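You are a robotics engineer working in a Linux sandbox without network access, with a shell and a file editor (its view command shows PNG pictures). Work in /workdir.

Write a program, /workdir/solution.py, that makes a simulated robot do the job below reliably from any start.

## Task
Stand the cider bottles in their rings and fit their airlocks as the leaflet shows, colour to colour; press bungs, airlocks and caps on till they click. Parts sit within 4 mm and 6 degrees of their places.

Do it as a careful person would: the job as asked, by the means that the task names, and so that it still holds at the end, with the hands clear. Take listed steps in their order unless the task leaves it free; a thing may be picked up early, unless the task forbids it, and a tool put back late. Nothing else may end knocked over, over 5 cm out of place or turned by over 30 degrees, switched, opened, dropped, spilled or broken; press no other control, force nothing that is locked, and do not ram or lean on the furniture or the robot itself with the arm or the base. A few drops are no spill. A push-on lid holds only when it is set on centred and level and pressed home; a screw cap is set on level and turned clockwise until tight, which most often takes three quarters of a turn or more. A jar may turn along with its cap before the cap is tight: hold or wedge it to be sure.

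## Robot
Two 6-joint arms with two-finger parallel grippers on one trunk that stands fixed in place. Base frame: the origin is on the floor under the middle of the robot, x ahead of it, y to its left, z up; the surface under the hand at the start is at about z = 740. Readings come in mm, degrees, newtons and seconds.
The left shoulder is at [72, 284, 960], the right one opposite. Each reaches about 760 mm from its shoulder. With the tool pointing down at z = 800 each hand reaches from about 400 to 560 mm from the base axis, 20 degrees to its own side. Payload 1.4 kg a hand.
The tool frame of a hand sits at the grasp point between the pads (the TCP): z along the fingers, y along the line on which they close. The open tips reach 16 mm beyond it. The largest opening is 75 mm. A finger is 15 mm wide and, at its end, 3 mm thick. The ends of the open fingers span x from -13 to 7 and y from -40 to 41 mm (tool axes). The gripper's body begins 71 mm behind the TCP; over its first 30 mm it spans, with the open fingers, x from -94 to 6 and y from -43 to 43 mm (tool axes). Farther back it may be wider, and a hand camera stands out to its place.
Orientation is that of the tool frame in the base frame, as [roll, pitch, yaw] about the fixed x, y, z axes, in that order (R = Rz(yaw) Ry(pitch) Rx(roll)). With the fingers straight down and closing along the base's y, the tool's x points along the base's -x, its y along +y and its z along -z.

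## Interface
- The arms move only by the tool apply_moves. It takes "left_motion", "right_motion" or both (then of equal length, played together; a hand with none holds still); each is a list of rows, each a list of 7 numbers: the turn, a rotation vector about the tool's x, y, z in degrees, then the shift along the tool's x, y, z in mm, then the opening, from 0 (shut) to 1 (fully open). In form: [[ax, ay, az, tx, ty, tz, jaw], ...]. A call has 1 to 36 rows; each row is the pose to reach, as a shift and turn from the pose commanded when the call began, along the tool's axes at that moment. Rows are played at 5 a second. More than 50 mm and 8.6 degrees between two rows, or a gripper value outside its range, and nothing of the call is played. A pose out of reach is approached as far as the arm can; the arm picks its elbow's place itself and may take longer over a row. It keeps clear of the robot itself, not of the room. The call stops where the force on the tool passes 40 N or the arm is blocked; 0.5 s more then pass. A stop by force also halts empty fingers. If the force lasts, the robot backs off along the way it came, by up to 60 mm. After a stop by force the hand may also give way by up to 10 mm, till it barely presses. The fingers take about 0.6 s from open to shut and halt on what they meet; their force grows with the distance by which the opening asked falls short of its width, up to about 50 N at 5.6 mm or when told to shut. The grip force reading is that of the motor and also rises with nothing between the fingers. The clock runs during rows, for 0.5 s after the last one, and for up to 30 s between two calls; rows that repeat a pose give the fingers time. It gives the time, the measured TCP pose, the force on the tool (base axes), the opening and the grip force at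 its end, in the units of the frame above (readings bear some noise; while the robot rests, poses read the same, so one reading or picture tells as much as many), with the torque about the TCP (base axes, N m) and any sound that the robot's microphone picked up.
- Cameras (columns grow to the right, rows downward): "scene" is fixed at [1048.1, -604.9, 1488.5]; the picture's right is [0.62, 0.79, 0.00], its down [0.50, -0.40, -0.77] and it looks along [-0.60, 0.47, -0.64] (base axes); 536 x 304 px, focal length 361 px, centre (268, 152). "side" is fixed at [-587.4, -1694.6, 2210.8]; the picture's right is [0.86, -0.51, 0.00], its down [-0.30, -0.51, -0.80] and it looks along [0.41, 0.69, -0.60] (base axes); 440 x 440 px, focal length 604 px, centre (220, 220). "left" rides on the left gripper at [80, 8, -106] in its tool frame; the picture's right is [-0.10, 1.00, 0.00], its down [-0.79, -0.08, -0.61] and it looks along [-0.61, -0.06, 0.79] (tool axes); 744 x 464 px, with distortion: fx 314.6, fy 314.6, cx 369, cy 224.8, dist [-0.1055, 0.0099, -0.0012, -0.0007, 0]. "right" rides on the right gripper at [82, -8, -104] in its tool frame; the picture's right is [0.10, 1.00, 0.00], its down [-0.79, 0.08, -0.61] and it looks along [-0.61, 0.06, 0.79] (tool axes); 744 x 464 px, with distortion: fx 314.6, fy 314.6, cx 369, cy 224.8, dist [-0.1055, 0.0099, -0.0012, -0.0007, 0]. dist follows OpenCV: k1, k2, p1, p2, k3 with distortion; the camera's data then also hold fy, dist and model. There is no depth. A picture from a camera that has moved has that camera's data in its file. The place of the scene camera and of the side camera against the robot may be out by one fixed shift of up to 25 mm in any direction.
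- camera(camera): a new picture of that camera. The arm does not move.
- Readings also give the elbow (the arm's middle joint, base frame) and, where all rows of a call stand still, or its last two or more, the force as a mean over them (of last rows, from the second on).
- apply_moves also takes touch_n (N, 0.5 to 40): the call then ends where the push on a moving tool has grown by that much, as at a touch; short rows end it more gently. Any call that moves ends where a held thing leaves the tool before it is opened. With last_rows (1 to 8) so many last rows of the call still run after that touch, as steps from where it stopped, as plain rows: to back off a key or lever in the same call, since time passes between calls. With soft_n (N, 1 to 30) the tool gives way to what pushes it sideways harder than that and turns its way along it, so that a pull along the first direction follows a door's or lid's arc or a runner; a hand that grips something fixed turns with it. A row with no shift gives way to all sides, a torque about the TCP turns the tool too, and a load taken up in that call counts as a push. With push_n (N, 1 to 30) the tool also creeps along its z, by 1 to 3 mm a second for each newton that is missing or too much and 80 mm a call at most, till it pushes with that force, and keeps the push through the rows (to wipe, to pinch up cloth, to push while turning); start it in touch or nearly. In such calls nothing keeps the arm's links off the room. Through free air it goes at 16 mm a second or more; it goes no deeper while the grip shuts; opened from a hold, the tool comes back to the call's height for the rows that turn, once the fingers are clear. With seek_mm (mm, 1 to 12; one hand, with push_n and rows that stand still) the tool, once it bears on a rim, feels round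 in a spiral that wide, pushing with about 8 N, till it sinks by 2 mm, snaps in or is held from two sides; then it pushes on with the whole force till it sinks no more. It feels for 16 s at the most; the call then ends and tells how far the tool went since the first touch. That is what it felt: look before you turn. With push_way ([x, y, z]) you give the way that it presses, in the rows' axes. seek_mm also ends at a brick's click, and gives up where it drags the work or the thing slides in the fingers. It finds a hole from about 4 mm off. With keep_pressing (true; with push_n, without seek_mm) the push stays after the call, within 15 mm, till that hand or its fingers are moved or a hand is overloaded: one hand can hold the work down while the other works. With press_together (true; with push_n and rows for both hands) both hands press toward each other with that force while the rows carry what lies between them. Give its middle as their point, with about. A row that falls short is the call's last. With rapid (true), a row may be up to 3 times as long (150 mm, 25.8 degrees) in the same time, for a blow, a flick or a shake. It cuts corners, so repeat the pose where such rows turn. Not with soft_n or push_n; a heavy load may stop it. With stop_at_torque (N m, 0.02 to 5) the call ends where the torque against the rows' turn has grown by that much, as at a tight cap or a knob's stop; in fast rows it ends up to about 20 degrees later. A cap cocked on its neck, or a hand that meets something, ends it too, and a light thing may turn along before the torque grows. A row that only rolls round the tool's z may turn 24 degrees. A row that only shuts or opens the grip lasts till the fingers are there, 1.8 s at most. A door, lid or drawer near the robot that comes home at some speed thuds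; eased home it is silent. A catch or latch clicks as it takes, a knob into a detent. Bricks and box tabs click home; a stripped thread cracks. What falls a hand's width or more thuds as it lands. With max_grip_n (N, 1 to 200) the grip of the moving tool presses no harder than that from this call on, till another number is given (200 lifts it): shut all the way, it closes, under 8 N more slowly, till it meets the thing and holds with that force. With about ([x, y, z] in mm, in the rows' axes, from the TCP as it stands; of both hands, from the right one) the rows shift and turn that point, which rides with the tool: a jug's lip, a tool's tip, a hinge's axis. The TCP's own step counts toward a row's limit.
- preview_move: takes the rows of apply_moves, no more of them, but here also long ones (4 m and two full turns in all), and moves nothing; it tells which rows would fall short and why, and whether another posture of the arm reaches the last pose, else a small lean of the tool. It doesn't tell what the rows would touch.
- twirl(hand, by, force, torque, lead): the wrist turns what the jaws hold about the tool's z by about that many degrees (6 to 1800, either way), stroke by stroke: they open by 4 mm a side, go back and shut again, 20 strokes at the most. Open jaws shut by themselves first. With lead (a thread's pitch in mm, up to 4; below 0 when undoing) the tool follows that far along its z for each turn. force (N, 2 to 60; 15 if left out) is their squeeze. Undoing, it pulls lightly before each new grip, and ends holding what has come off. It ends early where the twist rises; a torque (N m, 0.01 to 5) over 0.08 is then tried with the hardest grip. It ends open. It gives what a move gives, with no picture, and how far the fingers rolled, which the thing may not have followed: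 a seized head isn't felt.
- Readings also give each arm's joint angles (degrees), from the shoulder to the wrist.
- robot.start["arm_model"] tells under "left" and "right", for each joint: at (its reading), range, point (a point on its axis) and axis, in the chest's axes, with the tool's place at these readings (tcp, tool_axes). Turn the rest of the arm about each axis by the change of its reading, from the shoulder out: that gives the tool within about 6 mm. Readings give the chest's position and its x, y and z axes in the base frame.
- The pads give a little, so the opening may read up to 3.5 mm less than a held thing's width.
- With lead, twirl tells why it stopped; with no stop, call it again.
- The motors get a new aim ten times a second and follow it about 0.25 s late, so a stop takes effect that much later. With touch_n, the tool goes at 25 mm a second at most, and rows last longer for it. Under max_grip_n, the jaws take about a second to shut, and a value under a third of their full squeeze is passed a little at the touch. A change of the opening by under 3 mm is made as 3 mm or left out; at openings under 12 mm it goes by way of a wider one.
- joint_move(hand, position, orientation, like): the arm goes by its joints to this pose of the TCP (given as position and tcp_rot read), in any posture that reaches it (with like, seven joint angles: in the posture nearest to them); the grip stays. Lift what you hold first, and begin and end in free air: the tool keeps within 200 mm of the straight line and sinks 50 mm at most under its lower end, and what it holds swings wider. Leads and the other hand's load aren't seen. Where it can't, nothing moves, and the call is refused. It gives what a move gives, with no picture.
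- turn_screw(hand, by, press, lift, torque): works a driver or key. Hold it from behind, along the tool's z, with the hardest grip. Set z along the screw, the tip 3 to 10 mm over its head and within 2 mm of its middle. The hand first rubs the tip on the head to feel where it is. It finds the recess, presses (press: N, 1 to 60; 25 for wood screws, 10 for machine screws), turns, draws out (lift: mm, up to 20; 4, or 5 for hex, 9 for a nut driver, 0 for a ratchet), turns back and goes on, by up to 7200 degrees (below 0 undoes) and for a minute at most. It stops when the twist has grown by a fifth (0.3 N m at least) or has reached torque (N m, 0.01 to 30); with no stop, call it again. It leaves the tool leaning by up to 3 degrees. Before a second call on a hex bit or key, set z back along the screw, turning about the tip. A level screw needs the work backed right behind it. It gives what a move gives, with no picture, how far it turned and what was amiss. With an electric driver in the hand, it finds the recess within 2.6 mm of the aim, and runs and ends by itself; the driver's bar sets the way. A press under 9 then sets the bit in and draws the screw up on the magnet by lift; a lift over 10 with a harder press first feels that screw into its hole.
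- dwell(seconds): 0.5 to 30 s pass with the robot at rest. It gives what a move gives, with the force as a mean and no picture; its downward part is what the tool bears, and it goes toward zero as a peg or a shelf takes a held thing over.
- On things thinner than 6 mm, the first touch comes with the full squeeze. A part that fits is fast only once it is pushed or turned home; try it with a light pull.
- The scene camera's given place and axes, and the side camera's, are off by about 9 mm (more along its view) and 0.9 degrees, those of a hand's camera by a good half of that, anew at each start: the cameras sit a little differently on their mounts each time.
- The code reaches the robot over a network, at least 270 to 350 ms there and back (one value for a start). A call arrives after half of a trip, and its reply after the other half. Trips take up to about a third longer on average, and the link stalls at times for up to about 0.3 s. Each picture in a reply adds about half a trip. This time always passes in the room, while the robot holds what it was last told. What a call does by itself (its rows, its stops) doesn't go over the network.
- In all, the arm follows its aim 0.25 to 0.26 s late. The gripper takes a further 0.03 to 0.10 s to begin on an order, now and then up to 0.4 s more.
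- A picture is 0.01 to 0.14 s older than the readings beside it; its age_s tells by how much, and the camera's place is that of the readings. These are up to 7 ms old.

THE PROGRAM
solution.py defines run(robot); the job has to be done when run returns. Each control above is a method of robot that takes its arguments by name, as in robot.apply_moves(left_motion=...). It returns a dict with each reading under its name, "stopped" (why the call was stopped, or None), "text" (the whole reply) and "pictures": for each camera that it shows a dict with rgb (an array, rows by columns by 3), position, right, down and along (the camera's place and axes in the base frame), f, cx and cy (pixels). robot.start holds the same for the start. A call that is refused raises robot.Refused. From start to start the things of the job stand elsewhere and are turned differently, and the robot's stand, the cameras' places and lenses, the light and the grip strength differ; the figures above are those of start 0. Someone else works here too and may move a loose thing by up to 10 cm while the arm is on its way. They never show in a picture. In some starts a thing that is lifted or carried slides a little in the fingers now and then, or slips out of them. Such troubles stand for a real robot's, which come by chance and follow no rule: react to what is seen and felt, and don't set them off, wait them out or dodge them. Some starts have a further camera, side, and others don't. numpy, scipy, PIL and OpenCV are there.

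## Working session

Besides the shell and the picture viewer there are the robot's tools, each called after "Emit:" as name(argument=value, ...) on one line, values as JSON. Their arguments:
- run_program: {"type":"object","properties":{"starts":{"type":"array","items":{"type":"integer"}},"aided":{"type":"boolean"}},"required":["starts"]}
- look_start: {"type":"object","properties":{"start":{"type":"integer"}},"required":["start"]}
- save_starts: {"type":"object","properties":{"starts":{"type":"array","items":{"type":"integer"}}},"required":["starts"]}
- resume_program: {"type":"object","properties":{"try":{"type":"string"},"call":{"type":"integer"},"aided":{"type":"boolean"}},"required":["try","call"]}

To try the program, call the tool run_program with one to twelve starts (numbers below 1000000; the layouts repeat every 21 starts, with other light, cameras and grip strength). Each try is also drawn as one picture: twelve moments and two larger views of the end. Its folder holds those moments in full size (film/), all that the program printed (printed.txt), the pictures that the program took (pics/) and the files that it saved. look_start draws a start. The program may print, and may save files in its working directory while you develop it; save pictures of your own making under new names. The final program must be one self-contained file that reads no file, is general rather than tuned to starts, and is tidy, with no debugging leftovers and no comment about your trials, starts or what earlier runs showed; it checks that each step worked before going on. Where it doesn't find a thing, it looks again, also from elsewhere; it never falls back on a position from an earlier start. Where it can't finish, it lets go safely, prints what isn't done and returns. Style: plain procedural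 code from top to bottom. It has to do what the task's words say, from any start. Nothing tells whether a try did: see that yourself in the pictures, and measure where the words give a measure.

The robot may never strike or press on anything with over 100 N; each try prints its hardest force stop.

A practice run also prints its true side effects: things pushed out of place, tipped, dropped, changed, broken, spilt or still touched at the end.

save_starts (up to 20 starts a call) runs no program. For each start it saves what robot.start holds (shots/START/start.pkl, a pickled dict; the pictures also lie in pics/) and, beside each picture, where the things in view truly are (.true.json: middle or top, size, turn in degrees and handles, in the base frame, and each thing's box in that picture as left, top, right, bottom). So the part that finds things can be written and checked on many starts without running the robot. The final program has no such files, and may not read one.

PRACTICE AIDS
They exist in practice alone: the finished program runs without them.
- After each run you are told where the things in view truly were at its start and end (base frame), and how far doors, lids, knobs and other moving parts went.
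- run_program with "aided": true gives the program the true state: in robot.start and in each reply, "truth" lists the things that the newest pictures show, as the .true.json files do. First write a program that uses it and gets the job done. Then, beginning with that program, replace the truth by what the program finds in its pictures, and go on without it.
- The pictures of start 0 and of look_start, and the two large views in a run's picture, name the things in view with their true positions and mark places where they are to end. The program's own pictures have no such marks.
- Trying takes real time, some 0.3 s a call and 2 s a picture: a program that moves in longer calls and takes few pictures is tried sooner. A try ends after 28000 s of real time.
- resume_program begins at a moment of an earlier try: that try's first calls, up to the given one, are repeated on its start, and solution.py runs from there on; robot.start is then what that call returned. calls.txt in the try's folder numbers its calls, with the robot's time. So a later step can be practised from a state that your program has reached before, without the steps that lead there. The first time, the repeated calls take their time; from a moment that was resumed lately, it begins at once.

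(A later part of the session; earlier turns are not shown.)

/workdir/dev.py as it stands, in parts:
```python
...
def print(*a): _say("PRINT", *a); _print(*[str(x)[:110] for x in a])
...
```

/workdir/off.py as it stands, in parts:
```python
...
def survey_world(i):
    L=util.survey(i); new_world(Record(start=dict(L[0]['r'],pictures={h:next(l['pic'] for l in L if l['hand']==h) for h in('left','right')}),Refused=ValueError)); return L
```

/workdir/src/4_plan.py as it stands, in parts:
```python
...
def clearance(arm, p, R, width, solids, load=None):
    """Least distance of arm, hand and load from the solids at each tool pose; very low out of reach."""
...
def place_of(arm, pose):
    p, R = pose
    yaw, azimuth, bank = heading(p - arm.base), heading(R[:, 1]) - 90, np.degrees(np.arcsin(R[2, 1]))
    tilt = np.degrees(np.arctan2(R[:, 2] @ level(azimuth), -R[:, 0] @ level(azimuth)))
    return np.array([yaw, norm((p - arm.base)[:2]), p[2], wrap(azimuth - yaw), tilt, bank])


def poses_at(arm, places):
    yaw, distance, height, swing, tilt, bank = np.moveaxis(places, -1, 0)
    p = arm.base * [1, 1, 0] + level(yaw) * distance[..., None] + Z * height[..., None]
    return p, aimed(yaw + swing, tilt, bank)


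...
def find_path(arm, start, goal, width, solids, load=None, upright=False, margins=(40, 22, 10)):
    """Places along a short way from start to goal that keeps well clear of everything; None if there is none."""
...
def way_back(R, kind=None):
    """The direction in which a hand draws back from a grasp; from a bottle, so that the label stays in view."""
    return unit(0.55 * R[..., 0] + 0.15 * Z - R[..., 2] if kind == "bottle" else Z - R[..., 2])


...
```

```bash
cd /workdir && cat src/4_plan.py
```

```text
# ---------------------------------------------------------------- collisions

def finger_balls():
    balls = []
    for z in (14.5, 7, 0, -12, -24, -37, -52):
        r = np.interp(z, [-55, -35, -12.7, 14.5], [11.3, 8.3, 3.6, 1.5])
        back = np.interp(z, [-52, -45, -10, 14.5], [-60, -55, -26, -6.5])
        balls += [[x, r, z, r] for x in np.linspace(6 - r, back + r, 3)]
    return np.array(balls)


# The hand as balls (x, y, z, radius) in the tool frame: one finger, then palm, wrist and camera.
FINGER_BALLS = finger_balls()
HAND_BALLS = np.array([[x, y, -86, 17] for x in (-9, -33, -57, -81) for y in (-28, 0, 28)]
                      + [[-86, y, -68, 11] for y in (-32, 0, 32)] + [[-44, y, -118, 30] for y in (-15, 15)]
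                      + [[-44, 0, -166, 36], [15, 0, -112, 18], [50, 0, -112, 18]]
                      + [[x, y, z, r] for x, z, r in ((88, -116, 15), (76, -102, 12)) for y in (-8, 8)])
STACK_SPARE = 4
TABLE_SLAB = Record(pose=(np.array([0, 0, TABLE - 500]), np.eye(3)), half=np.array([3e3, 3e3, 500]), spare=0)
# The robot's own platform, trunk and shoulders, with the room that it keeps from them.
BODY = [Record(pose=(np.array(centre), np.eye(3)), half=np.array(half), spare=spare) for centre, half, spare in (
    ((0, 0, 828), (142, 412, 5), 40), ((0, 0, 1200), (40, 400), 50),
    ((60, 300, 950), (60, 120), 14), ((60, -300, 950), (60, 120), 14))]
INWARD = 72  # how far an arm may swing across before its elbow comes near the trunk


def solids_of(thing, spare, pose=None, stack=None):
    """Boxes (three half sizes) and cylinders (two) that stand for a thing, with the room to spare round them."""
    pose = pose or thing.pose
    if thing.kind == "rack":
        return [Record(pose=compose(pose, (15 * Z, np.eye(3))), half=np.array([90, 30, 15]), spare=spare)]
    solids = []
    for k, kind in enumerate(stack or thing.stack):
        for radius, low, high in CYLINDERS[kind]:
            centre = Z * ((SEAT[kind] if k else 0) + (low + high) / 2)
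            solids.append(Record(pose=compose(pose, (centre, np.eye(3))), half=np.array([radius, (high - low) / 2]),
                                 spare=spare))
    return solids


def tray_pose():
    rings = [the("ring", colour).pose[0] for colour in COLOURS]
    span = max((a - b for a in rings for b in rings), key=norm)
    return np.r_[np.mean(rings, axis=0)[:2], TABLE], turn(Z * heading(span))


def scene(*without):
    """Everything else that an arm could hit; to get at a part that is hemmed in, it may nudge light things."""
    solids, nudge = [TABLE_SLAB], max((thing.nudge for thing in without), default=0)
    if all(the("ring", colour).pose for colour in COLOURS):
        solids += [Record(pose=tray_pose(), half=np.array(half), spare=0) for half in ([150, 47, 20], [176, 10, 6])]
    if world.leaflet:
        solids.append(Record(pose=world.leaflet[0], half=world.leaflet[1], spare=0))
    for thing in world.things:
        if thing.pose and not thing.holder and thing not in without:
            solids += solids_of(thing, {"bottle": STACK_SPARE, "ring": 0}.get(thing.kind, -nudge))
    return solids


def gaps(points, radii, solids, enough=70):
    """Distance of each ball from the nearest solid."""
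    flat, radii = points.reshape(-1, 3), np.broadcast_to(radii, points.shape[:-1]).ravel()
    nearest = np.full(len(flat), float(enough))
    for solid in solids:
        (centre, R), size = solid.pose, norm(solid.half) + solid.spare
        near = np.flatnonzero(flat[:, 2] - radii < centre[2] + size + nearest)
        near = near[norm(flat[near] - centre) - radii[near] < size + nearest[near]]
        local = np.abs((flat[near] - centre) @ R)
        beyond = (np.c_[norm(local[:, :2]), local[:, 2]] if len(solid.half) == 2 else local) - solid.half
        distance = norm(np.maximum(beyond, 0)) + np.minimum(beyond.max(1), 0) - radii[near] - solid.spare
        nearest[near] = np.minimum(nearest[near], distance)
    return nearest.reshape(points.shape[:-1])


def balls_of(kind, pose):
    """Balls that fill a round thing."""
    balls = []
    for radius, low, high in CYLINDERS[kind]:
        r = min(radius, (high - low) / 2, 12)
        hoop = (radius - r) * level(np.arange(0, 360, 45.0 if radius > r else 360.0))
        balls += [np.r_[pose[0] + pose[1] @ (point + Z * h), r]
                  for h in np.linspace(low + r, high - r, int((high - low) / 30) + 2) for point in hoop]
    return np.array(balls)


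def joints_for(arm, p, R):
    """About the joint readings at which the tool truly has these poses."""
    shift, back = invert(foot_error(arm))
    return inverse(arm, shift + p @ back.T, back @ R) - joint_error(arm, HOME)


def freedom(q):
    """Degrees to the nearest joint limit."""
    return np.minimum(q - LIMITS[0], LIMITS[1] - q).min(-1)


def clearance(arm, p, R, width, solids, load=None):
    """Least distance of arm, hand and load from the solids at each tool pose; very low out of reach."""
    q = joints_for(arm, p, R)
    room, fine = np.full(len(p), -99.0), (freedom(q) > -1.5) & (arm.side * q[:, 0] > -INWARD)
    if fine.any():
        p, R, q, width = p[fine], R[fine], q[fine], np.broadcast_to(width, fine.shape)[fine]
        balls = np.vstack([FINGER_BALLS, FINGER_BALLS * [1, -1, 1, 1], HAND_BALLS] + ([] if load is None else [load]))
        sides = np.sign(balls[:, 1]) * (np.arange(len(balls)) < 2 * len(FINGER_BALLS))
        centres = balls[:, :3] + (width[:, None] * sides / 2)[..., None] * Y
        ahead = level(q[:, 0])
        pitch = q[:, 1:4].sum(1)[:, None]
        upper, last, out = (np.sin(a) * ahead + np.cos(a) * Z for a in np.radians([q[:, 1:2], pitch, pitch - 90]))
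        elbow = arm.base + LINKS[0, 0] * ahead + LINKS[1, 2] * upper
        wrist = p - R @ LINKS[5] - LINKS[3, 2] * last
        motor = wrist + 70 * last + 60 * out
        links = [motor, elbow - 100 * upper, wrist + 37 * last, *np.linspace(elbow, wrist, 7)]
        hand = p[:, None] + centres @ R.transpose(0, 2, 1)
        least = gaps(np.hstack([hand, np.stack(links, 1)]), np.r_[balls[:, 3], 46, [40] * 9], solids).min(1)
        close = norm(hand[..., :2].mean(1) * [1, 0.45]) < 380
        least[close] -= 99 * (gaps(hand[close], balls[:, 3], BODY, 1).min(1) < 0)
        room[fine] = least
    return room


# ---------------------------------------------------------------- paths

# A hand's place: heading, distance and height from its shoulder's axis, azimuth against that heading, tilt and bank.
PLACE_SCALE = np.array([7, 1, 1, 3, 4, 3.0])


def place_of(arm, pose):
    p, R = pose
    yaw, azimuth, bank = heading(p - arm.base), heading(R[:, 1]) - 90, np.degrees(np.arcsin(R[2, 1]))
    tilt = np.degrees(np.arctan2(R[:, 2] @ level(azimuth), -R[:, 0] @ level(azimuth)))
    return np.array([yaw, norm((p - arm.base)[:2]), p[2], wrap(azimuth - yaw), tilt, bank])


def poses_at(arm, places):
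    yaw, distance, height, swing, tilt, bank = np.moveaxis(places, -1, 0)
    p = arm.base * [1, 1, 0] + level(yaw) * distance[..., None] + Z * height[..., None]
    return p, aimed(yaw + swing, tilt, bank)


def own_side(arm, yaw, distance, height, swing, tilt):
    """A place whose angles count outward from the robot's middle."""
    return np.array([arm.side * yaw, distance, height, arm.side * swing, tilt, 0.0])


def parking(arm):
    return own_side(arm, 35, 250, 1100, 0, 28)


def detours(place, upright):
    """A place itself, then places above and behind it, some with the hand turned straight ahead."""
    shifts = np.c_[block((0, -12, 12), (0, -50, -110, -180, -250), (0, 50, 110, 170, 230, 290)), np.zeros((90, 3))]
    turns = [(0, place[4])] if upright else [(0, 22), (0, 45), (place[3] * 0.7, 40)]
    return np.vstack([place + shifts] + [(place + shifts) * [1, 1, 1, 0, 0, 0] + [0, 0, 0, *t, 0] for t in turns])


def find_path(arm, start, goal, width, solids, load=None, upright=False, margins=(40, 22, 10)):
    """Places along a short way from start to goal that keeps well clear of everything; None if there is none."""
    solids = solids + [Record(pose=TABLE_SLAB.pose, half=TABLE_SLAB.half, spare=15)]
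    ends = np.array([start, goal])
    end_room = clearance(arm, *poses_at(arm, ends), width, solids, load)
    if end_room[1] < -25:
        return None

    def room_along(a, b):
        """The least room on the way, apart from what has to be put up with near the ends."""
        steps = a + np.linspace(0, 1, int(norm((b - a) * PLACE_SCALE) / 14) + 3)[1:, None] * (b - a)
        away = norm((steps[:, None] - ends) * PLACE_SCALE)
        excused = np.where(away < 30, end_room, np.maximum(end_room, 0) + 0.2 * away).min(1) - 1.5
        room = clearance(arm, *poses_at(arm, steps), width, solids, load)
        return np.min(room, where=room < excused, initial=70)

    if room_along(start, goal) > 40:
        return ends
    vias = [detours(end, upright) for end in ends]
    rooms = [np.r_[70, clearance(arm, *poses_at(arm, via[1:]), width, solids, load)] for via in vias]
    known = [np.arange(len(via)) == 0 for via in vias]
    first, last = (norm((via - via[0]) * PLACE_SCALE) + 50 * ~at_end for via, at_end in zip(vias, known))
    lengths = first[:, None] + last + norm((vias[0][:, None] - vias[1]) * PLACE_SCALE)
    order = np.transpose(np.unravel_index(np.argsort(lengths, axis=None), lengths.shape))
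    for margin in margins:
        tries = skip = 0
        for pair in order[(rooms[0][order[:, 0]] > margin) & (rooms[1][order[:, 1]] > margin)]:
            for via, room, done, k in zip(vias, rooms, known, pair):
                if not done[k] and min(rooms[0][pair[0]], rooms[1][pair[1]]) > margin:
                    room[k], done[k] = room_along(via[0], via[k]), True
            if min(rooms[0][pair[0]], rooms[1][pair[1]]) > margin and (skip := skip - 1) < 0:
                if room_along(vias[0][pair[0]], vias[1][pair[1]]) > margin:
                    return [start] + [via[k] for via, k in zip(vias, pair) if k] + [goal]
                tries += 1
                skip = tries ** 2 // 100
    return None


# ---------------------------------------------------------------- grasps

# Where each kind is held: height on its axis, how far beyond the TCP that point lies, and the squeeze (N).
HOLD = {"bottle": (131.5, 4, 40), "bung": (20.5, 10, 14), "airlock": (42, 4, 22), "float": (33, 9, 14),
        "cap": (11, 10, 12)}
GIRTH = {"bottle": 34, "bung": 34, "airlock": 34, "float": 22, "cap": 40}
BELLY = (62, 66)                                                              # height and girth on a bottle that lies
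MOUTH = {"bottle": 21, "bung": 145, "airlock": 159, "float": 225, "cap": 225}  # where a foot enters, over the tray
RELEASE = dict(SEAT, float=206)                                               # where that foot is let go
PRESS = {"bung": (26, 19), "airlock": (60, 54), "cap": (14, 22)}                # height pressed at, and the opening
PRESS_GAP = {"bung": 18, "airlock": 42, "cap": 18}                            # where the hand looks first, above that
LEAN = {"bottle": 0.3, "bung": 1.5, "airlock": 3, "float": 1, "cap": 1.5}     # how far a part may lean when set on
HOVER, STANDOFF = 14, 65                                                      # over a mouth, and back from a grasp
HOOK = 13                                                                     # a cap's lean as it is hooked on
EASY = 8                                                                      # the highest cost of an easy grasp
BOTTLE_WEIGHT, DRAGGING_PUSH, TIPPING_GRIP = 4.3, 3.5, 4
# Height and girth at which to take a part that is upside down, and the tilt that the hand needs to tip it over.
UPSIDE_DOWN = {"bung": (15, 34, 36), "airlock": (42, 34, 28), "float": (11, 22, 28), "cap": (3, 40, 40)}


def way_back(R, kind=None):
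    """The direction in which a hand draws back from a grasp; from a bottle, so that the label stays in view."""
    return unit(0.55 * R[..., 0] + 0.15 * Z - R[..., 2] if kind == "bottle" else Z - R[..., 2])


def upright_tilt(axis):
    """The tool's tilt at which this direction of the tool frame points up."""
    return np.degrees(np.arctan2(-axis[..., 0], -axis[..., 2]))


def ground_frame(pose):
    """A level frame at a thing's foot, turned with it if it lies."""
    return pose[0], np.eye(3) if is_standing(pose) else turn(Z * heading(-pose[1][:, 2]))


def grasp_choices(kind, pose, towards, awkward):
    """Columns of: azimuth, tilt, bank, skew of the jaws, height on the thing's axis, girth there, mm short of it."""
    height, girth, tilts = HOLD[kind][0], GIRTH[kind], np.r_[-32:36:4, 36:57:2.0]
    if is_standing(pose):
        if pose[1][2, 2] < 0:
            height, girth, _ = UPSIDE_DOWN[kind]
        azimuths, holds = towards + np.arange(-110, 111, 10.0), [(height, girth)]
        shorts = girth * np.array([0, 0.17, 0.26][:2 + awkward])
        banks, skews, tilts = [0], [0], np.r_[tilts, 58:58 + 16 * awkward:2]
    else:
        azimuths = heading(-pose[1][:, 2]) + np.array([0, 180])
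        holds = [BELLY if kind == "bottle" else (height, girth)]
        banks, skews, shorts = [0], [0], [0]
        if awkward and kind == "airlock":
            holds += [(56, girth), (72, girth), (21, 17), (15, 17)]
        if awkward:
            banks, skews = [0, -10, 10, -20, 20, -28, 28], [0, -15, 15, -30, 30, -42, 42]
    grid = np.meshgrid(azimuths, tilts, banks, skews, np.arange(len(holds)), shorts)
    azimuth, tilt, bank, skew, hold, short = (a.ravel() for a in grid)
    return np.vstack([azimuth + skew, tilt, bank, skew, np.array(holds).T[:, hold], short])


def grasps(arm, thing, pose, solids, awkward=False):
    """The ways to take a thing that are in reach and clear, the best first."""
    kind, towards = thing.kind, heading(pose[0] - arm.base)
    azimuth, tilt, bank, skew, height, girth, short = choices = grasp_choices(kind, pose, towards, awkward)
    R = aimed(azimuth, tilt, bank)
    depth = np.minimum(HOLD[kind][1] + np.abs(bank) / 3.5, 11)
    point = pose[0] + pose[1][:, 2] * height[:, None]
    p = point - R[..., 2] * depth[:, None] - level(azimuth) * short[:, None]
    q = joints_for(arm, p, R)
    keep = (freedom(q) > 2 - awkward) & ((short == 0) | (norm((p - arm.base)[:, :2]) > 560))
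    keep &= (tilt < 58) | (thing.failures > 1)
    own, above = solids_of(thing, 0, pose), [solid for solid in solids if solid is not TABLE_SLAB]
    if skew.any():
        foot = CYLINDERS[kind][0][0]
        for at, radius in ((foot, foot), (LENGTH[kind] - RADIUS[kind], RADIUS[kind])):
            squared = point + level(heading(pose[1][:, 2]) + skew) * (at - height)[:, None]
            keep &= gaps(squared, radius, above) > gaps(pose[0] + pose[1][:, 2] * at, radius, above, 0) - 5
        keep &= (np.abs(skew) <= 15) | (height == 56) | (girth < GIRTH[kind])
    p, R, point, q = p[keep], R[keep], point[keep], q[keep]
    azimuth, tilt, bank, skew, height, girth, short = choices[:, keep]
    found, low = [], p
    for extra in (20, 9):
        width = np.minimum(girth / np.cos(np.radians(skew)) + 15 * np.abs(np.tan(np.radians(skew))) + extra, 75)
        shut = np.where(skew == 0, girth + 8, width)
        over_table = clearance(arm, low, R, width, [TABLE_SLAB])
        lift = np.clip(1.5 - over_table, 0, 3.5 * (awkward and not is_standing(pose)))
        p = low + Z * lift[:, None]
        fine = (over_table + lift > 1) & (clearance(arm, p, R, shut, own) > 0.5)
        if awkward and kind == "airlock":
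            fine &= (girth == GIRTH[kind]) | (clearance(arm, p, R, girth, own[-1:]) > 0)
        room = np.where(fine, 70.0, -99.0)
        for back in (0, 15, 35, STANDOFF):
            ok = room > 1
            way = p[ok] + back * way_back(R[ok], kind)
            room[ok] = np.minimum(room[ok], clearance(arm, way, R[ok], width[ok], above) - back / 15)
        cost = np.abs(wrap(azimuth - towards)) / 60 + np.abs(tilt - (34 if kind == "bottle" else 15)) / 20
        cost += 12 / np.clip(room, 1, 14) + (extra < 20) + 6 / freedom(q) + np.maximum(37 - q[:, 2], 0) / 7
        cost += short / 2 + lift + (bank / 12) ** 2 + (skew / 18) ** 2 + 2 * (girth < GIRTH[kind]) + (height == 15)
        if pose[1][2, 2] < -0.75:  # the arm by the tray has the most room to tip it over
            cost += 9 * (np.abs(tilt - 12) < UPSIDE_DOWN[kind][2]) + 3 * (arm is not nearest_arm(tray_pose()[0]))
        elif kind == "cap":  # on edge, it is taken so that it can be laid down the right way up
            cost += 9 * (np.abs(upright_tilt(pose[1][:, 2] @ R) - 12) > 75)
        cost += np.random.default_rng(thing.failures).uniform(-1, 1, len(cost)) * min(thing.failures, 3) / 2
        for k in np.flatnonzero(room > 1):
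            square = compose(invert((p[k], R[k])), (point[k], turn(Z * skew[k])))
            found.append(Record(arm=arm, width=width[k], girth=girth[k], cost=cost[k],
                                tool=compose(invert(ground_frame(pose)), (p[k], R[k])),
                                held=compose(square, (pose[0] - point[k], pose[1]))))
    return sorted(found, key=lambda grasp: grasp.cost)


def holding(held, foot, R):
    """Tool pose(s) that put a held thing's foot here."""
    return foot - R @ held[0], R


def fitting(arm, kind, held, base, solids, spare=6):
    """The best (cost, tool rotation) with which to fit a held thing to the stack at base; None if there is none."""
    tilt = upright_tilt(held[1][:, 2])
    if not spare - 28 < tilt < 92 - 2 * spare:
        return None
    swing, best_tilt = np.arange(-60, 61, 10.0), 66 if tilt > 58 else 34 if kind == "bottle" else min(tilt, 30)
    azimuth = heading(base - arm.base) + swing
    low, R = holding(held, base + Z * RELEASE[kind], aimed(azimuth, tilt))
    high = low + Z * (MOUTH[kind] + HOVER + 4 - RELEASE[kind])
    room = np.minimum(clearance(arm, low, R, GIRTH[kind] + 20, solids),
                      clearance(arm, high - 30 * level(azimuth), R, GIRTH[kind], solids, balls_of(kind, held)))
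    if kind == "cap":
        hooked = holding(held, base + Z * MOUTH[kind], aimed(azimuth, tilt + HOOK))
        room = np.minimum(room, clearance(arm, *hooked, GIRTH[kind] + 20, solids))
    slack = freedom(joints_for(arm, high, R))
    cost = np.abs(swing) / 40 + 20 / np.clip(room, 1, 25) + 10 / np.maximum(slack, 1) + abs(tilt - best_tilt) / 13
    cost[(room < spare / 2) | (slack < spare)] = np.inf
    return (cost.min(), R[cost.argmin()]) if np.isfinite(cost.min()) else None


def direct_grasps(thing, pose, base, here, there):
    """The grasps with which one hand can take a thing and fit it, or stand it up, among the solids here and there."""
    found = []
    for arm in world.arms:
        fits = {}
        for grasp in grasps(arm, thing, pose, here) if norm((base - arm.base)[:2]) < 640 else []:
            key = round(upright_tilt(grasp.held[1][:, 2]))
            if grasp.cost > EASY:
                break
            if is_fallen_bottle(thing, pose):
                fits[key] = (10, None) if 0 < key < 71 else None
            elif key not in fits:
                fits[key] = fitting(arm, thing.kind, grasp.held, base, there)
            if fits[key]:
                grasp.cost += fits[key][0]
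                found.append(grasp)
    return sorted(found, key=lambda grasp: grasp.cost)


def first_reachable(thing, options, solids):
    """The first of these grasps to which there is a way from afar."""
    shut = []
    for grasp in options:
        p, R = compose(ground_frame(thing.pose), grasp.tool)
        if len(shut) < 10 and not any(arm is grasp.arm and norm(angles(R @ other.T)) < 14 for arm, other in shut):
            goal = place_of(grasp.arm, (p + STANDOFF * way_back(R, thing.kind), R))
            if find_path(grasp.arm, parking(grasp.arm), goal, grasp.width, solids) is not None:
                return grasp
            shut.append((grasp.arm, R))
    return None


def any_grasps(thing, solids):
    """The grasps of either hand, with awkward ones if need be; the best first."""
    found = []
    for awkward in (False, True):
        found += [grasp for arm in world.arms for grasp in grasps(arm, thing, thing.pose, solids, awkward)]
        if any(grasp.cost < EASY for grasp in found):
            break
    return sorted(found, key=lambda grasp: grasp.cost)


def any_grasp(thing, solids):
    return first_reachable(thing, any_grasps(thing, solids), solids)


def towing(thing, solids):
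    """The arm, tool pose and pull with which shut fingers can drag a part to a better place; None if they can't.

    At first only a low, far part is drawn towards the nearer arm; as a last resort either arm drags a part any way.
    """
    middle, radius, last_resort = middle_of(thing), RADIUS[thing.kind], thing.failures > 3
    top, arms = middle + Z * (middle[2] - TABLE), sorted(world.arms, key=lambda arm: norm(middle - arm.base))
    if top[2] > TABLE + 40 + 10 * last_resort or not (last_resort or norm((middle - arms[0].base)[:2]) > 620):
        return None
    arms, inward = arms[:1 + last_resort], heading(arms[0].base - middle)
    swings, tilts, veers, beyonds = (0, -10, 10), range(40, 69, 2), (0, 25, -25, 50, -50), (radius + 6, radius + 3, 8)
    if last_resort:
        swings, tilts = swings + (-25, 25, -45, 45, -65, 65), range(20, 79, 3)
        veers, beyonds = veers + (80, -80, 110, -110), beyonds + (0, -6)
    postures = []
    for arm in arms:
        R = np.array([aimed(heading(middle - arm.base) + swing, tilt) @ turn(Z * roll)
                      for swing in swings for tilt in tilts for roll in range(-90, 91, 15)])
        R = R[clearance(arm, top + 6 * level(inward) - R[..., 2] * 14, R, 0, solids) > -12]
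        postures += [(arm, R)] * (len(R) > 0)
    pulls = [length * level(inward + veer) for length in (50, 70, 90) for veer in veers if postures]
    pulls = [pull for pull in pulls if gaps(np.linspace(middle, middle + pull, 8), radius, solids[1:]).min() > 10]
    pulls = [pull for pull in pulls if any(grasp.cost < EASY + 3 * thing.failures for arm in arms for grasp in grasps(
        arm, thing, moved(thing.pose, np.r_[pull, 0 * X]), solids, thing.failures > 1))]
    for beyond, pull, (arm, R) in itertools.product(beyonds, pulls, postures):
        p = top - unit(pull) * beyond - R[..., 2] * 14
        way = [(0, 0), (pull / 2, 0), (pull, 0), (45 * way_back(R), 45), (pull + 40 * Z, 45)]
        room = np.min([freedom(joints_for(arm, p + 10 * Z, R))]
                      + [clearance(arm, p + shift, R, width, solids) for shift, width in way], axis=0)
        if room.max() > 2.5:
            return arm, (p[room.argmax()], R[room.argmax()]), pull
    return None


def pressing(kind, base, solids, handy):
    """The arm, tool pose and opening with which best to press a part home."""
    height, width = PRESS[kind]
    swing, tilt = (a.ravel() for a in np.meshgrid(np.arange(-40, 41, 10.0), np.arange(4, 45, 2.0)))
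    options = []
    for arm in world.arms:
        R = aimed(heading(base - arm.base) + swing, tilt)
        p = base + Z * (SEAT[kind] + height) - R @ ([0, 0, 4] if kind == "airlock" else [4, 0, 14.6])
        slack = freedom(joints_for(arm, p + Z * PRESS_GAP[kind], R))
        room = clearance(arm, p, R, width, solids)
        cost = np.abs(swing) / 20 + tilt / 10 + (arm is not handy)
        cost += 20 / np.clip(room, 1, 25) + 8 / np.maximum(slack, 1)
        options += [(cost[k], arm, (p[k], R[k])) for k in np.flatnonzero((room > 4) & (slack > 4))]
    if not options:
        raise Setback("no room to press it")
    return min(options, key=lambda option: option[0])[1:] + (width,)


def nearest_arm(point):
    return min(world.arms, key=lambda arm: norm(point - arm.base))


def vantages(point, azimuth, distances):
    """Arms and tool poses with a clear, close view of a point, looking about along this azimuth; the best first."""
    swing, tilt, back = (a.ravel() for a in np.meshgrid(np.arange(-110, 111, 10.0), (10, 25, 40), distances))
    solids, options = scene(), []
    for arm in world.arms:
        looking = heading(point - arm.base) + swing
        R = aimed(looking, tilt)
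        p = point - R[..., 2] * back[:, None]
        sight = gaps(np.linspace(p + R @ arm.mount[0], point, 12)[:9], 0, solids[1:]).min(0)
        cost = np.abs(wrap(looking - azimuth)) / 25 + np.abs(swing) / 80 + np.abs(tilt - 25) / 20 + back / 100
        cost += 3 * (sight < 8) + arm.parked
        fine = (clearance(arm, p, R, 75, solids) > 22) & (freedom(joints_for(arm, p, R)) > 6)
        options += [(cost[k], arm, (p[k], R[k])) for k in np.flatnonzero(fine)]
    return [option[1:] for option in sorted(options, key=lambda option: option[0])]


def table_grid():
    """Points on the part of the table over which the things are spread."""
    centre, R = tray_pose()
    spread = (np.array([middle_of(thing) for thing in world.things if thing.pose]) - centre) @ R
    xs, ys = (np.linspace(low, high, int((high - low) / 24) + 2) for low, high in zip(spread.min(0)[:2], spread.max(0)))
    return centre + block(xs, ys, (0,)) @ R.T


def ways_to_rest(thing):
    """The ways to set a held thing down: its lean once it rests, and the tool's tilt, which may fall short of that."""
    kind, upright, ways = thing.kind, upright_tilt(thing.pose[1][:, 2]), []
    fallen = [sign * lean for lean in FALLEN[kind] for sign in (1, -1)] + [180] * (kind in UPSIDE_DOWN)
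    steepest = 66 if kind == "bottle" else 50
    for lean in fallen + [0] * (kind != "airlock"):
        tilt = wrap(upright + lean)
        slack = {"bottle": 10, "cap": 8 if lean % 180 else 34}.get(kind, 26 if lean % 180 else 4)
        near = np.clip(tilt, -26, steepest)
        near = tilt + np.clip(near - tilt, -slack, slack) if abs(near - tilt) > 3 else tilt
        if -34 < near < steepest + 7:
            effort = {0: 0, 180: 20}.get(lean, {"airlock": 0, "bottle": 20, "cap": 10}.get(kind, 4))
            effort += 4 * (kind == "bung" and abs(lean) == 90)
            ways.append((lean, near, abs(near - tilt) / 8 + effort))
    return ways


def tipping(tilt, side):
    """How far the hand is pulled, swung and lifted in each stage of righting a cap that is open to this side."""
    over, back = side * (12 - tilt) + np.array([28, -34])
    return np.array([(20, 0, 0), (40, over, 0), (40, over, 10), (40, back, 10), (40, back, -8)])


def resting_place(arm, thing, base, later, keep_clear=None):
    """Where to put a held thing so that it is easy to fit: its poses on release and at rest, the tool's rotation."""
    kind, here, width, load = thing.kind, scene(), min(arm.width + 20, 75), balls_of(thing.kind, thing.pose)
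    room = gaps(world.table + 20 * Z, 0, [solid for solid in here + later if solid is not TABLE_SLAB], 120)
    spots, room = world.table[room > 50], room[room > 50]
    shared = np.max([norm((spots - other.base)[:, :2]) for other in world.arms], axis=0) < 500
    k, swing = (a.ravel() for a in np.meshgrid(np.arange(len(spots)), np.arange(-100, 101, 20.0)))
    azimuth, outward = heading(spots[k] - arm.base) + swing, (spots[k] - nearest_arm(base).base) * [1, 1, 0]
    tries = []
    for lean, tilt, effort in ways_to_rest(thing):
        held_lean = tilt - upright_tilt(thing.pose[1][:, 2])
        forth, _, up = resting(kind, 0 * X, 0, held_lean)[0]
        R = aimed(azimuth, tilt)
        p = holding(thing.pose, spots[k] + forth * level(azimuth) + up * Z, R)[0]
        cost = effort + np.abs(swing) / 80 + 150 / room[k] + shared[k] + np.abs(norm(outward) - 350) / 60
        way = [(p, R)]
        if lean % 180 and kind == "cap":  # it is not left on edge, but tipped over
            side, lean = np.sign(lean), 0
            way += [(p + side * level(azimuth) * pull + Z * lift, aimed(azimuth, tilt + side * swung_by))
                    for pull, swung_by, lift in tipping(tilt, side)]
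        elif lean % 180:
            cost += 3 * np.maximum(0.3 + np.sign(lean) * (level(azimuth) * unit(outward)).sum(1), 0)
        cost += 8 / np.clip(np.min([freedom(joints_for(arm, *pose)) for pose in way], axis=0), 0.1, 20)
        cost += np.random.default_rng(thing.failures).uniform(0, 1, len(cost)) * min(thing.failures, 3) / 3
        if keep_clear:
            cost += 9 * (norm((spots[k] - middle_of(keep_clear))[:, :2]) < 230)
        order = np.argsort(cost)[:600]
        over_table = clearance(arm, p[order], R[order], width, [TABLE_SLAB])
        rise = np.clip(0.2 - over_table.max(), 0, 8)  # where the fingertips would reach the table first
        fine = over_table + rise > 0
        for lift in (25, 60):
            fine &= clearance(arm, p[order] + Z * (rise + lift), R[order], width, here, load) > 18
        for points, turns in way:
            fine &= clearance(arm, points[order] + Z * rise, turns[order], width, here[1:], load) > 12
        ends = spots[k] + (way[-1][0] - p) * [1, 1, 0]
        tries += [(cost[j] + 4 * rise, resting(kind, spots[k[j]] + Z * rise, azimuth[j], held_lean),
                   resting(kind, ends[j], azimuth[j], lean), R[j]) for j in order[fine][:60:4]]
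    if not tries:
        raise Setback("no free place to put it down")
    rated = []
    for cost, released, pose, R in sorted(tries, key=lambda t: t[0]):
        onward = direct_grasps(thing, pose, base, here + later, later)
        rated.append((cost / 2 + (onward[0].cost if onward else 50), released, pose, R))
        if sum(rating[0] < 50 for rating in rated) >= 4:
            break
    return min(rated, key=lambda rating: rating[0])[1:]
```

```bash
cd /workdir && cat mock.py | head -120; sed -n 1,30p src/2_see.py; sed -n 440,462p src/2_see.py; sed -n 496,528p src/2_see.py
```

```text
from off import *
import traceback, top, os
from scipy.spatial.transform import Rotation as Ro
class Refused(Exception): pass
def mock_run(i,verbose=False):
    global look,survey,search,play
    survey_world(i%21); rb=world.robot
    import synth
    arms,things,cov,leaf=synth.synth(i) if i>20 else pickle.load(open(f'/workdir/maps/{i}.pkl','rb'))
    seed=int(os.environ.get('PERT',0))
    if seed:
        rng=np.random.default_rng([seed,i]); arms=pickle.load(open(f'/workdir/maps/{rng.integers(21)}.pkl','rb'))[0]
        for a in arms: a.errors[OFFSET]+=rng.normal(0,.5,6)*ERROR_SIGMA[OFFSET]*[0,0,0,1,1,1]
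        for t in things:
            if t.pose: t.pose=(t.pose[0]+rng.normal(0,1,3)*[1.2,1.2,.3],turn(Z*rng.normal(0,1))@t.pose[1])
    stats=Record(calls=0,rows=0,pics=0,log=[],worst=99)
    def set_reply(arm,q):
        arm.reading=forward(arm,q)
    def m_play(arm,commands,**o):
        c=np.array(commands); over=max(norm(forward(arm,x)[0]-forward(arm,within_limits(x))[0]) for x in c)
        if over>4 and not stats.pressing: stats.log.append(f'LIMIT{over:.0f}')
        q=within_limits(c[-1]); arm.command=q; arm.parked=False; stats.calls+=1; stats.rows+=len(c)
        set_reply(arm,q+arm.burden*bearing(arm,q,forward(arm,q)[0]))
        arm.width=arm.jaw*75 if arm.jaw else stats.girth
    stats.pressing=False; stats.girth=34
    def m_look(arm,*w):
        stats.pics+=1
        for t in w: t.seen=True
    def m_survey():
        for a,b in zip(world.arms,arms): a.errors=b.errors
        for arm in world.arms: park(arm)
        for a,b in zip(world.things,things): a.pose=b.pose
        for k,c,p,R in true_things(util.truth(i%21)):
            if k in('cap','bottle') and the(k,c).pose is None: the(k,c).pose=(p,R)
        world.leaflet=leaf; world.table=table_grid()
        if os.environ.get('FALL'):
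            rng=np.random.default_rng([int(os.environ['FALL']),i])
            for kind in STEPS[1:]:
                t=[x for x in world.things if x.kind==kind and x.pose][rng.integers(3)]; lean=180 if kind=="cap" else rng.choice([180,180,*FALLEN[kind]])
                for _ in range(20):
                    pose=resting(kind,np.r_[middle_of(t)[:2],TABLE],rng.uniform(0,360),lean); B=balls_of(kind,pose)
                    if gaps(B[:,:3],B[:,3],scene(t)[1:]).min()>0: t.pose=pose; stats.log.append(f'({kind[:3]}-{t.colour[0]}{lean})'); break
    def m_push(arm,lever): stats.calls+=8; stats.rows+=24; world.clicked=True
    G=globals(); import off
    o_pick,o_put=ORIG['pick'],ORIG['put_down']
    def m_pick(t,g):
        if os.environ.get('SNAP'): stats.n=getattr(stats,'n',0)+1; pickle.dump(({k:v for k,v in vars(world).items() if k!='robot'},world.things.index(t)),open(f'/workdir/snaps/{i}_{stats.n}.pkl','wb'))
        stats.girth=g.girth; stats.log.append(f'{t.kind[:3]}-{t.colour[0]}:{g.arm.name[0]}{place_of(g.arm,compose(ground_frame(t.pose),g.tool))[4]:.0f}'); o_pick(t,g)
    def m_put(a,k=None):
        stats.log[-1]+='>'
        if len(stats.log)>3 and len(set(stats.log[-3:]))==1:
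            pickle.dump((world.arms,world.things,world.cov,world.leaflet,world.table),open(f'/tmp/loop{i}.pkl','wb')); util.sheet([top.top_view()],f'view/loop{i}.png',1); raise KeyboardInterrupt
        o_put(a,k)
    def m_path(arm,a,b,w,S,load=None,upright=False,**k):
        r=ORIG["find_path"](arm,a,b,w,S,load,upright,**k)
        if r is None and load is not None:
            stats.log.append(f'NOPATH{a.round()}{b.round()}{clearance(arm,*poses_at(arm,np.array([a,b])),w,S,load).round()}'); pickle.dump((arm,a,b,w,S,load,upright),open(f'/tmp/path{i}.pkl','wb')); raise KeyboardInterrupt
        return r
    off.find_path=m_path
    def m_tow(t,a,pose,pull): stats.log.append(f'TOW{t.kind}{place_of(a,pose)[3:].round()}{pull.round()}'); ORIG['tow'](t,a,pose,pull)
    off.tow=m_tow
    def m_forget(t): t.kept=t.pose; ORIG['forget'](t)
    def m_search(t): t.pose,t.lost=t.kept,False
    off.forget=m_forget; off.search=m_search
    def m_print(*a): stats.log.append('['+' '.join(map(str,a))+']')
    off.__dict__.update(play=m_play,shows_float=lambda *a:True,look=m_look,survey=m_survey,push_until_click=m_push,pick=m_pick,put_down=m_put,print=m_print)
    t0=time.time()
    try: off.run(rb)
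    except KeyboardInterrupt: pass
    except Exception: traceback.print_exc()
    if 'All three' not in stats.log[-1]: pickle.dump({k:v for k,v in vars(world).items() if k!='robot'},open(f'/tmp/w_mock_{i}.pkl','wb'))
    print(f'L{i}',' '.join(stats.log[:70]).replace('[All three bottles are fitted.]','OK'),f'| {stats.calls}c {stats.rows}r {stats.pics}p {time.time()-t0:.0f}s',flush=True)
ORIG=dict(forget=forget,tow=tow,find_path=find_path,pick=pick,put_down=put_down)
for i in map(int,sys.argv[1:]): mock_run(i)


# ---------------------------------------------------------------- the filter

def new_world(robot):
    """Set up both arms and all things of the job, none of them found yet."""
    world.robot, world.clicked, world.leaflet, world.table = robot, False, None, None
    world.arms = [Record(name=name, base=np.array([60, side * 300, 960.0]), side=side, slot=k * ERRORS,
                         errors=ERROR_MEAN.copy(), last_q=None, trim=np.zeros(6), jaw=1.0, load=None, burden=0.0,
                         parked=False, gains=1.0)
                  for k, (name, side) in enumerate((("left", 1), ("right", -1)))]
    names = [(kind, colour) for kind in ("ring", "bottle", "bung", "cap", "airlock") for colour in COLOURS]
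    names += [("rack", "yellow")] + [("float", "white")] * 3
    world.things = [Record(kind=kind, colour=colour, slot=2 * ERRORS + 6 * k, pose=None, holder=None, stack=[kind],
                           seat=None, fitted=False, failures=0, laid_ready=False, seen=None, last_seen=None,
                           lost=False, propped=False, ends_known=True, safe_at=0 * X, nudge=0.0)
                    for k, (kind, colour) in enumerate(names)]
    world.cov = np.zeros((2 * ERRORS + 6 * len(names),) * 2)
    take_readings(robot.start)
    for arm in world.arms:
        root = np.eye(ERRORS)
        root[FOOT, OFFSET][:3] = -jacobian(arm, HOME, forward(arm, HOME)[0])[:3]
        own = slice(arm.slot, arm.slot + ERRORS)
        world.cov[own, own] = root * ERROR_SIGMA ** 2 @ root.T
        arm.command = read_joints(arm)
        arm.mount = compose(invert(arm.reading), given_pose(robot.start["pictures"][arm.name]))
        arm.gains = colour_gains(make_view(arm, robot.start["pictures"][arm.name]))


def the(kind, colour):
def looks_right(view, thing, match):
    """Whether a fitted outline is filled as this kind of thing would be."""
    if thing.colour != "white":
        floor, least, most = {"ring": (0.25, 0.15, 0.92), "bottle": (0.08, 0.55, 1)}.get(thing.kind, (0.08, 0.7, 1))
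        region = match.line.coloured[match.line.ids] & in_plain_view(view, thing, match.pose)
        inside = unpacked(view.tints[thing.colour][region])
        if not len(inside) or not least <= (inside > floor).mean() <= most:
            return False
    if thing.kind == "cap" and thing.seat and match.score < 0.8 and shows_float(view, thing.seat):
        return False
    return thing.holder is not None or ends_agree(view, thing, match.pose) >= 0


def shines_white(view, thing, match):
    """Whether a fitted outline is pale all over and, where the light falls on it, whiter than the table."""
    inside = view.rgb[(match.line.ids > 0) & in_plain_view(view, thing, match.pose)].astype(float)
    if not len(inside) or np.percentile(inside.min(1) / (inside.max(1) + 1), 25) < 0.68:
        return False
    lit = inside[inside[:, 2] >= np.percentile(inside[:, 2], 88)].mean(0)
    return lit.min() > 0.82 * lit.max() and lit[2] > min(1.12 * np.median(view.rgb[:200:4, ::4, 2]), 245)


def ends_agree(view, thing, pose):
        return 0
    light, close = sample(view.rgb, pixels).sum(1).reshape(-1, 5) + 1, norm(centre - view.camera[0]) < 330
    if deep:
        shade = np.median(light[:5].min(0) / light[6:].max(0))
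        return int(shade < (0.62 if is_standing(pose) else 0.85)) - int(shade > 0.92 and close)
    shade = np.median(light.min(0) / light.max(0))
    return int(shade < 0.6) - int(shade > 0.78)


def cider_agrees(view, bottle, pose):
    """The same for a lying bottle: the cider shows further beyond the label at its foot than at its shoulder."""
    p, axis = pose[0], pose[1][:, 2]
    sight = unit(p + 55 * axis - view.camera[0])
    frame = np.array([unit(np.cross(axis, sight)), -sight, axis])
    pixels = [project(view, p + block((-24, -20, 20, 24), (0,), heights) @ frame)
              for heights in ((5, 8, 11), (105, 102, 99))]
    if abs(sight @ axis) > 0.3 or not lookup(in_plain_view(view, bottle, pose), np.vstack(pixels)).all():
        return 0
    red, _, blue = sample(view.rgb, np.array(pixels)).T
    foot, shoulder = np.median((red - blue) / (red + 20), axis=0)
    return -1 if shoulder > foot + 0.1 or foot < 0.3 else int(foot > shoulder + 0.1)


def calibrate_on_fingers(arm, views):
    """Find where the camera sits on the hand from the outline of the open fingers."""
    picture = dict(views[-1].lens, rgb=sum(view.rgb / np.float32(len(views)) for view in views))
    view = make_view(Record(**dict(vars(arm), gains=1.0)), picture)
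    view.width = np.mean([view.width for view in views])
    fingers = Record(kind="fingers", colour="dark", pose=(0 * X, np.eye(3)), holder=arm, slot=len(world.cov) - 6)
    for _ in range(2):
        match = fit(view, fingers, 45)
        if match:
            absorb(view, match)
```

```bash
cd /workdir && export OMP_NUM_THREADS=1 && cat > t98.py <<'E'
from off import *
survey_world(304%21)
arm,a,b,w,S,load,upright=pickle.load(open('/tmp/path304.pkl','rb'))
np.set_printoptions(suppress=True,precision=1,linewidth=200)
print(a,b,w)
p,R=poses_at(arm,a)
for k in range(0,5):
    s=place_of(arm,(p+30*k*way_back(R),R))
    t=time.time(); r=find_path(arm,s,b,w,S,load,upright)
    print(k,s,clearance(arm,*poses_at(arm,s[None]),w,S,load),None if r is None else np.array(r).round().tolist(),time.time()-t)
for dz in (20,40,60,100,150): print(dz,clearance(arm,*poses_at(arm,(a+[0,0,dz,0,0,0])[None]),w,S,load), [clearance(arm,*poses_at(arm,(a+[0,-d,dz,0,0,0])[None]),w,S,load).round()[0] for d in (20,50,110)])
r=find_path(arm,a,b,w,S,load,upright,(40,22,10,3)); print(r)
E
python t98.py
```

```text
[-18.6 541.4 816.  -40.3  28.    0. ] [   0.   355.9 1038.8   -0.    28.    -0. ] 22.0
0 [-18.6 541.4 816.  -40.3  28.    0. ] [10.] None 1.9836838245391846
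1 [-18.1 535.9 845.1 -40.8  28.    0. ] [25.3] [[-18.0, 536.0, 845.0, -41.0, 28.0, 0.0], [-18.0, 536.0, 1015.0, -29.0, 40.0, 0.0], [-12.0, 246.0, 1089.0, 0.0, 45.0, 0.0], [0.0, 356.0, 1039.0, -0.0, 28.0, -0.0]] 1.8171777725219727
2 [-17.6 530.4 874.2 -41.3  28.    0. ] [27.1] [[-18.0, 530.0, 874.0, -41.0, 28.0, 0.0], [-18.0, 480.0, 984.0, -41.0, 28.0, 0.0], [0.0, 306.0, 1149.0, 0.0, 45.0, 0.0], [0.0, 356.0, 1039.0, -0.0, 28.0, -0.0]] 1.7681388854980469
3 [-17.1 525.  903.3 -41.8  28.    0. ] [22.3] [[-17.0, 525.0, 903.0, -42.0, 28.0, 0.0], [-17.0, 475.0, 1073.0, -29.0, 40.0, 0.0], [0.0, 356.0, 1039.0, -0.0, 28.0, -0.0]] 1.3915865421295166
4 [-16.5 519.6 932.5 -42.4  28.    0. ] [16.4] [[-17.0, 520.0, 932.0, -42.0, 28.0, 0.0], [-17.0, 470.0, 1102.0, -30.0, 40.0, 0.0], [0.0, 356.0, 1039.0, -0.0, 28.0, -0.0]] 0.19584202766418457
20 [20.3] [np.float64(10.0), np.float64(-2.0), np.float64(-23.0)]
40 [24.1] [np.float64(14.0), np.float64(-2.0), np.float64(-25.0)]
60 [24.1] [np.float64(14.0), np.float64(-2.0), np.float64(-28.0)]
100 [-99.] [np.float64(14.0), np.float64(-1.0), np.float64(-9.0)]
150 [-99.] [np.float64(-99.0), np.float64(26.0), np.float64(7.0)]
[array([-18.6, 541.4, 816. , -40.3,  28. ,   0. ]), array([-18.6, 491.4, 986. , -40.3,  28. ,   0. ]), array([ -12. ,  355.9, 1088.8,   -0. ,   40. ,    0. ]), array([   0. ,  355.9, 1038.8,   -0. ,   28. ,   -0. ])]
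```

```bash
cd /workdir && ls stress_*.py && cat stress_drop*.py | head -80; cat mk.sh; diff -r src src_069 | head -120
```

```text
stress_bottle.py
stress_drop.py
stress_flip.py
stress_flip2.py
stress_flip3.py
stress_float.py
stress_misc.py
stress_tow.py
# ======== practice only: let one part of each kind fall in mid-carry
_rng = None; _due = {}; _count = {}; _flag = [False]
_follow0, _play0 = follow, play
def follow(arm, path):
    global _rng
    if _rng is None:
        _rng = np.random.default_rng(int(abs(arm.errors).sum() * 1e6)); _due.update({k: _rng.integers(1, 4) for k in STEPS})
        if _rng.random() < 0.3: _due["bottle"] = 0
    if arm.load:
        k = arm.load.kind; _count[k] = _count.get(k, 0) + 1
        _flag[0] = _count[k] == _due[k] and int(_rng.integers(1, len(path)))
    try: _follow0(arm, path)
    finally: _flag[0] = False
def play(arm, commands, **o):
    if _flag[0]:
        _flag[0] -= 1
        if not _flag[0]:
            n = int(_rng.integers(1, len(commands))); thing = arm.load
            _play0(arm, commands[:n]); arm.load = None; arm.jaw = min((arm.width + 14) / 75, 1)
            try:
                _play0(arm, (commands[n:] + commands[-1:] * 3)[:3]); _say("STRESS drop", _name(thing), tool_pose(arm)[0].round()); set_jaws(arm, 0)
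            finally: arm.load = thing; arm.jaw = 0.0
            halted(arm, "the held thing left the tool")
    _play0(arm, commands, **o)
_CAP[:] = [1500, 30]
#!/bin/bash
cd /workdir; cat src/[0-9]_*.py > solution.py; [ "$1" = final ] || cat dev.py "$@" >> solution.py; python -c "import ast;ast.parse(open('solution.py').read())"
diff -r src/1_model.py src_069/1_model.py
6,7d5
< import itertools
< 
diff -r src/4_plan.py src_069/4_plan.py
239c239
<         banks, skews, tilts = [0], [0], np.r_[tilts, 58:58 + 16 * awkward:2]
---
>         banks, skews = [0], [0]
263d262
<     keep &= (tilt < 58) | (thing.failures > 1)
376,382c375,378
<     """The arm, tool pose and pull with which shut fingers can drag a part to a better place; None if they can't.
< 
<     At first only a low, far part is drawn towards the nearer arm; as a last resort either arm drags a part any way.
<     """
<     middle, radius, last_resort = middle_of(thing), RADIUS[thing.kind], thing.failures > 3
<     top, arms = middle + Z * (middle[2] - TABLE), sorted(world.arms, key=lambda arm: norm(middle - arm.base))
<     if top[2] > TABLE + 40 + 10 * last_resort or not (last_resort or norm((middle - arms[0].base)[:2]) > 620):
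---
>     """The arm, tool pose and pull with which shut fingers can drag a low part from beyond reach; None if they can't."""
>     arm, middle, radius = nearest_arm(thing.pose[0]), middle_of(thing), RADIUS[thing.kind]
>     outward = heading(middle - arm.base)
>     if middle[2] > TABLE + 20 or norm((middle - arm.base)[:2]) < 620:
384,395c380,382
<     arms, inward = arms[:1 + last_resort], heading(arms[0].base - middle)
<     swings, tilts, veers, beyonds = (0, -10, 10), range(40, 69, 2), (0, 25, -25, 50, -50), (radius + 6, radius + 3, 8)
<     if last_resort:
<         swings, tilts = swings + (-25, 25, -45, 45, -65, 65), range(20, 79, 3)
<         veers, beyonds = veers + (80, -80, 110, -110), beyonds + (0, -6)
<     postures = []
<     for arm in arms:
<         R = np.array([aimed(heading(middle - arm.base) + swing, tilt) @ turn(Z * roll)
<                       for swing in swings for tilt in tilts for roll in range(-90, 91, 15)])
<         R = R[clearance(arm, top + 6 * level(inward) - R[..., 2] * 14, R, 0, solids) > -12]
<         postures += [(arm, R)] * (len(R) > 0)
<     pulls = [length * level(inward + veer) for length in (50, 70, 90) for veer in veers if postures]
---
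>     R = np.array([aimed(outward + swing, tilt) @ turn(Z * roll)
>                   for swing in (0, -10, 10) for tilt in range(40, 69, 2) for roll in range(-90, 91, 15)])
>     pulls = [-length * level(outward + swing) for length in (50, 70, 90) for swing in (0, 25, -25, 50, -50)]
397c384
<     pulls = [pull for pull in pulls if any(grasp.cost < EASY + 3 * thing.failures for arm in arms for grasp in grasps(
---
>     pulls = [pull for pull in pulls if any(grasp.cost < EASY + 3 * thing.failures for grasp in grasps(
399,405c386,393
<     for beyond, pull, (arm, R) in itertools.product(beyonds, pulls, postures):
<         p = top - unit(pull) * beyond - R[..., 2] * 14
<         way = [(0, 0), (pull / 2, 0), (pull, 0), (45 * way_back(R), 45), (pull + 40 * Z, 45)]
<         room = np.min([freedom(joints_for(arm, p + 10 * Z, R))]
<                       + [clearance(arm, p + shift, R, width, solids) for shift, width in way], axis=0)
<         if room.max() > 2.5:
<             return arm, (p[room.argmax()], R[room.argmax()]), pull
---
>     for beyond in (radius + 6, radius + 3, 8):
>         for pull in pulls:
>             p = middle + Z * (middle[2] - TABLE) - unit(pull) * beyond - R[..., 2] * 14
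>             slack = freedom(joints_for(arm, p + 10 * Z, R))
>             room = np.min([clearance(arm, p + share * pull, R, 0, solids) for share in (0, 0.5, 1)], axis=0)
>             best = np.minimum(room, slack).argmax()
>             if min(room[best], slack[best]) > 2.5:
>                 return arm, (p[best], R[best]), pull
diff -r src/6_job.py src_069/6_job.py
130c130
<     (p, R), planned = pose, middle_of(thing)
---
>     (p, R), planned = pose, thing.pose[0]
138c138
<     if norm(middle_of(thing) - planned) > 10:
---
>     if norm(thing.pose[0] - planned) > 10:
140c140
<     p, arm.jaw = p + middle_of(thing) - planned, 0.0
---
>     p, arm.jaw = p + thing.pose[0] - planned, 0.0
150c150
<     elif norm(middle_of(thing) - planned) < 15:
---
>     elif norm(thing.pose[0] - planned) < 15:
459c459
<         if thing is None or thing.failures > 15:
---
>         if thing is None or thing.failures > 10:
```

```bash
cd /workdir && export OMP_NUM_THREADS=1 && python rp.py 071_start977563 560 615 638 640 && cat stress_float.py && cat rp.py
```

```text
# ======== practice only: topple each float once
_dropped = set(); _rng = np.random.default_rng(1)
_pick0 = pick
def pick(thing, grasp):
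    _pick0(thing, grasp)
    if thing.kind == "float" and thing.slot not in _dropped:
        _dropped.add(thing.slot); arm = grasp.arm; p, R = tool_pose(arm); tilt = place_of(arm, (p, R))[4]
        for _ in range(30):
            goal = (p + 25 * Z, turn(Z * _rng.uniform(-50, 50)) @ R @ turn(Y * _rng.choice([-38, 38])))
            if room_at(arm, goal, 40) > 12 and freedom(joints_for(arm, goal[0][None], goal[1][None]))[0] > 5: break
        else: return
        _say("STRESS drop"); glide(arm, (p + 25 * Z, R)); glide(arm, goal); arm.load = None
        try: set_jaws(arm, 40); set_jaws(arm, 0)
        finally: arm.load = thing
        check_load(arm)
_CAP[:] = [1400, 24]
from off import *
import off
def load_run(run):
    d=glob.glob(f'/workdir/runs/{run}*')[0]; return pickle.load(open(d+'/log.pkl','rb'))
def pic_of(entry):
    (k,p),=entry[1]['pictures'].items(); return dict(p,rgb=cv2.imdecode(p['rgb'],cv2.IMREAD_UNCHANGED))
def state(run,n,LOG):
    vars(world).update(pickle.load(open(f'/tmp/w_{run}_{n}.pkl','rb')))
    for x in world.things: x.squash=getattr(x,"squash",0)
    (h,p),=LOG[n-1][1]['pictures'].items(); arm=world.arms[h=='right']
    v=make_view(arm,pic_of(LOG[n-1])); let_play(arm,v.q); place_camera(v); mark_hidden(v); return v
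if __name__=='__main__':
    start,LOG=load_run(sys.argv[1]); n=list(map(int,sys.argv[2:]))
    util.sheet([pic_of(LOG[k-1])['rgb'] for k in n],'view/a.png',2,n)
```

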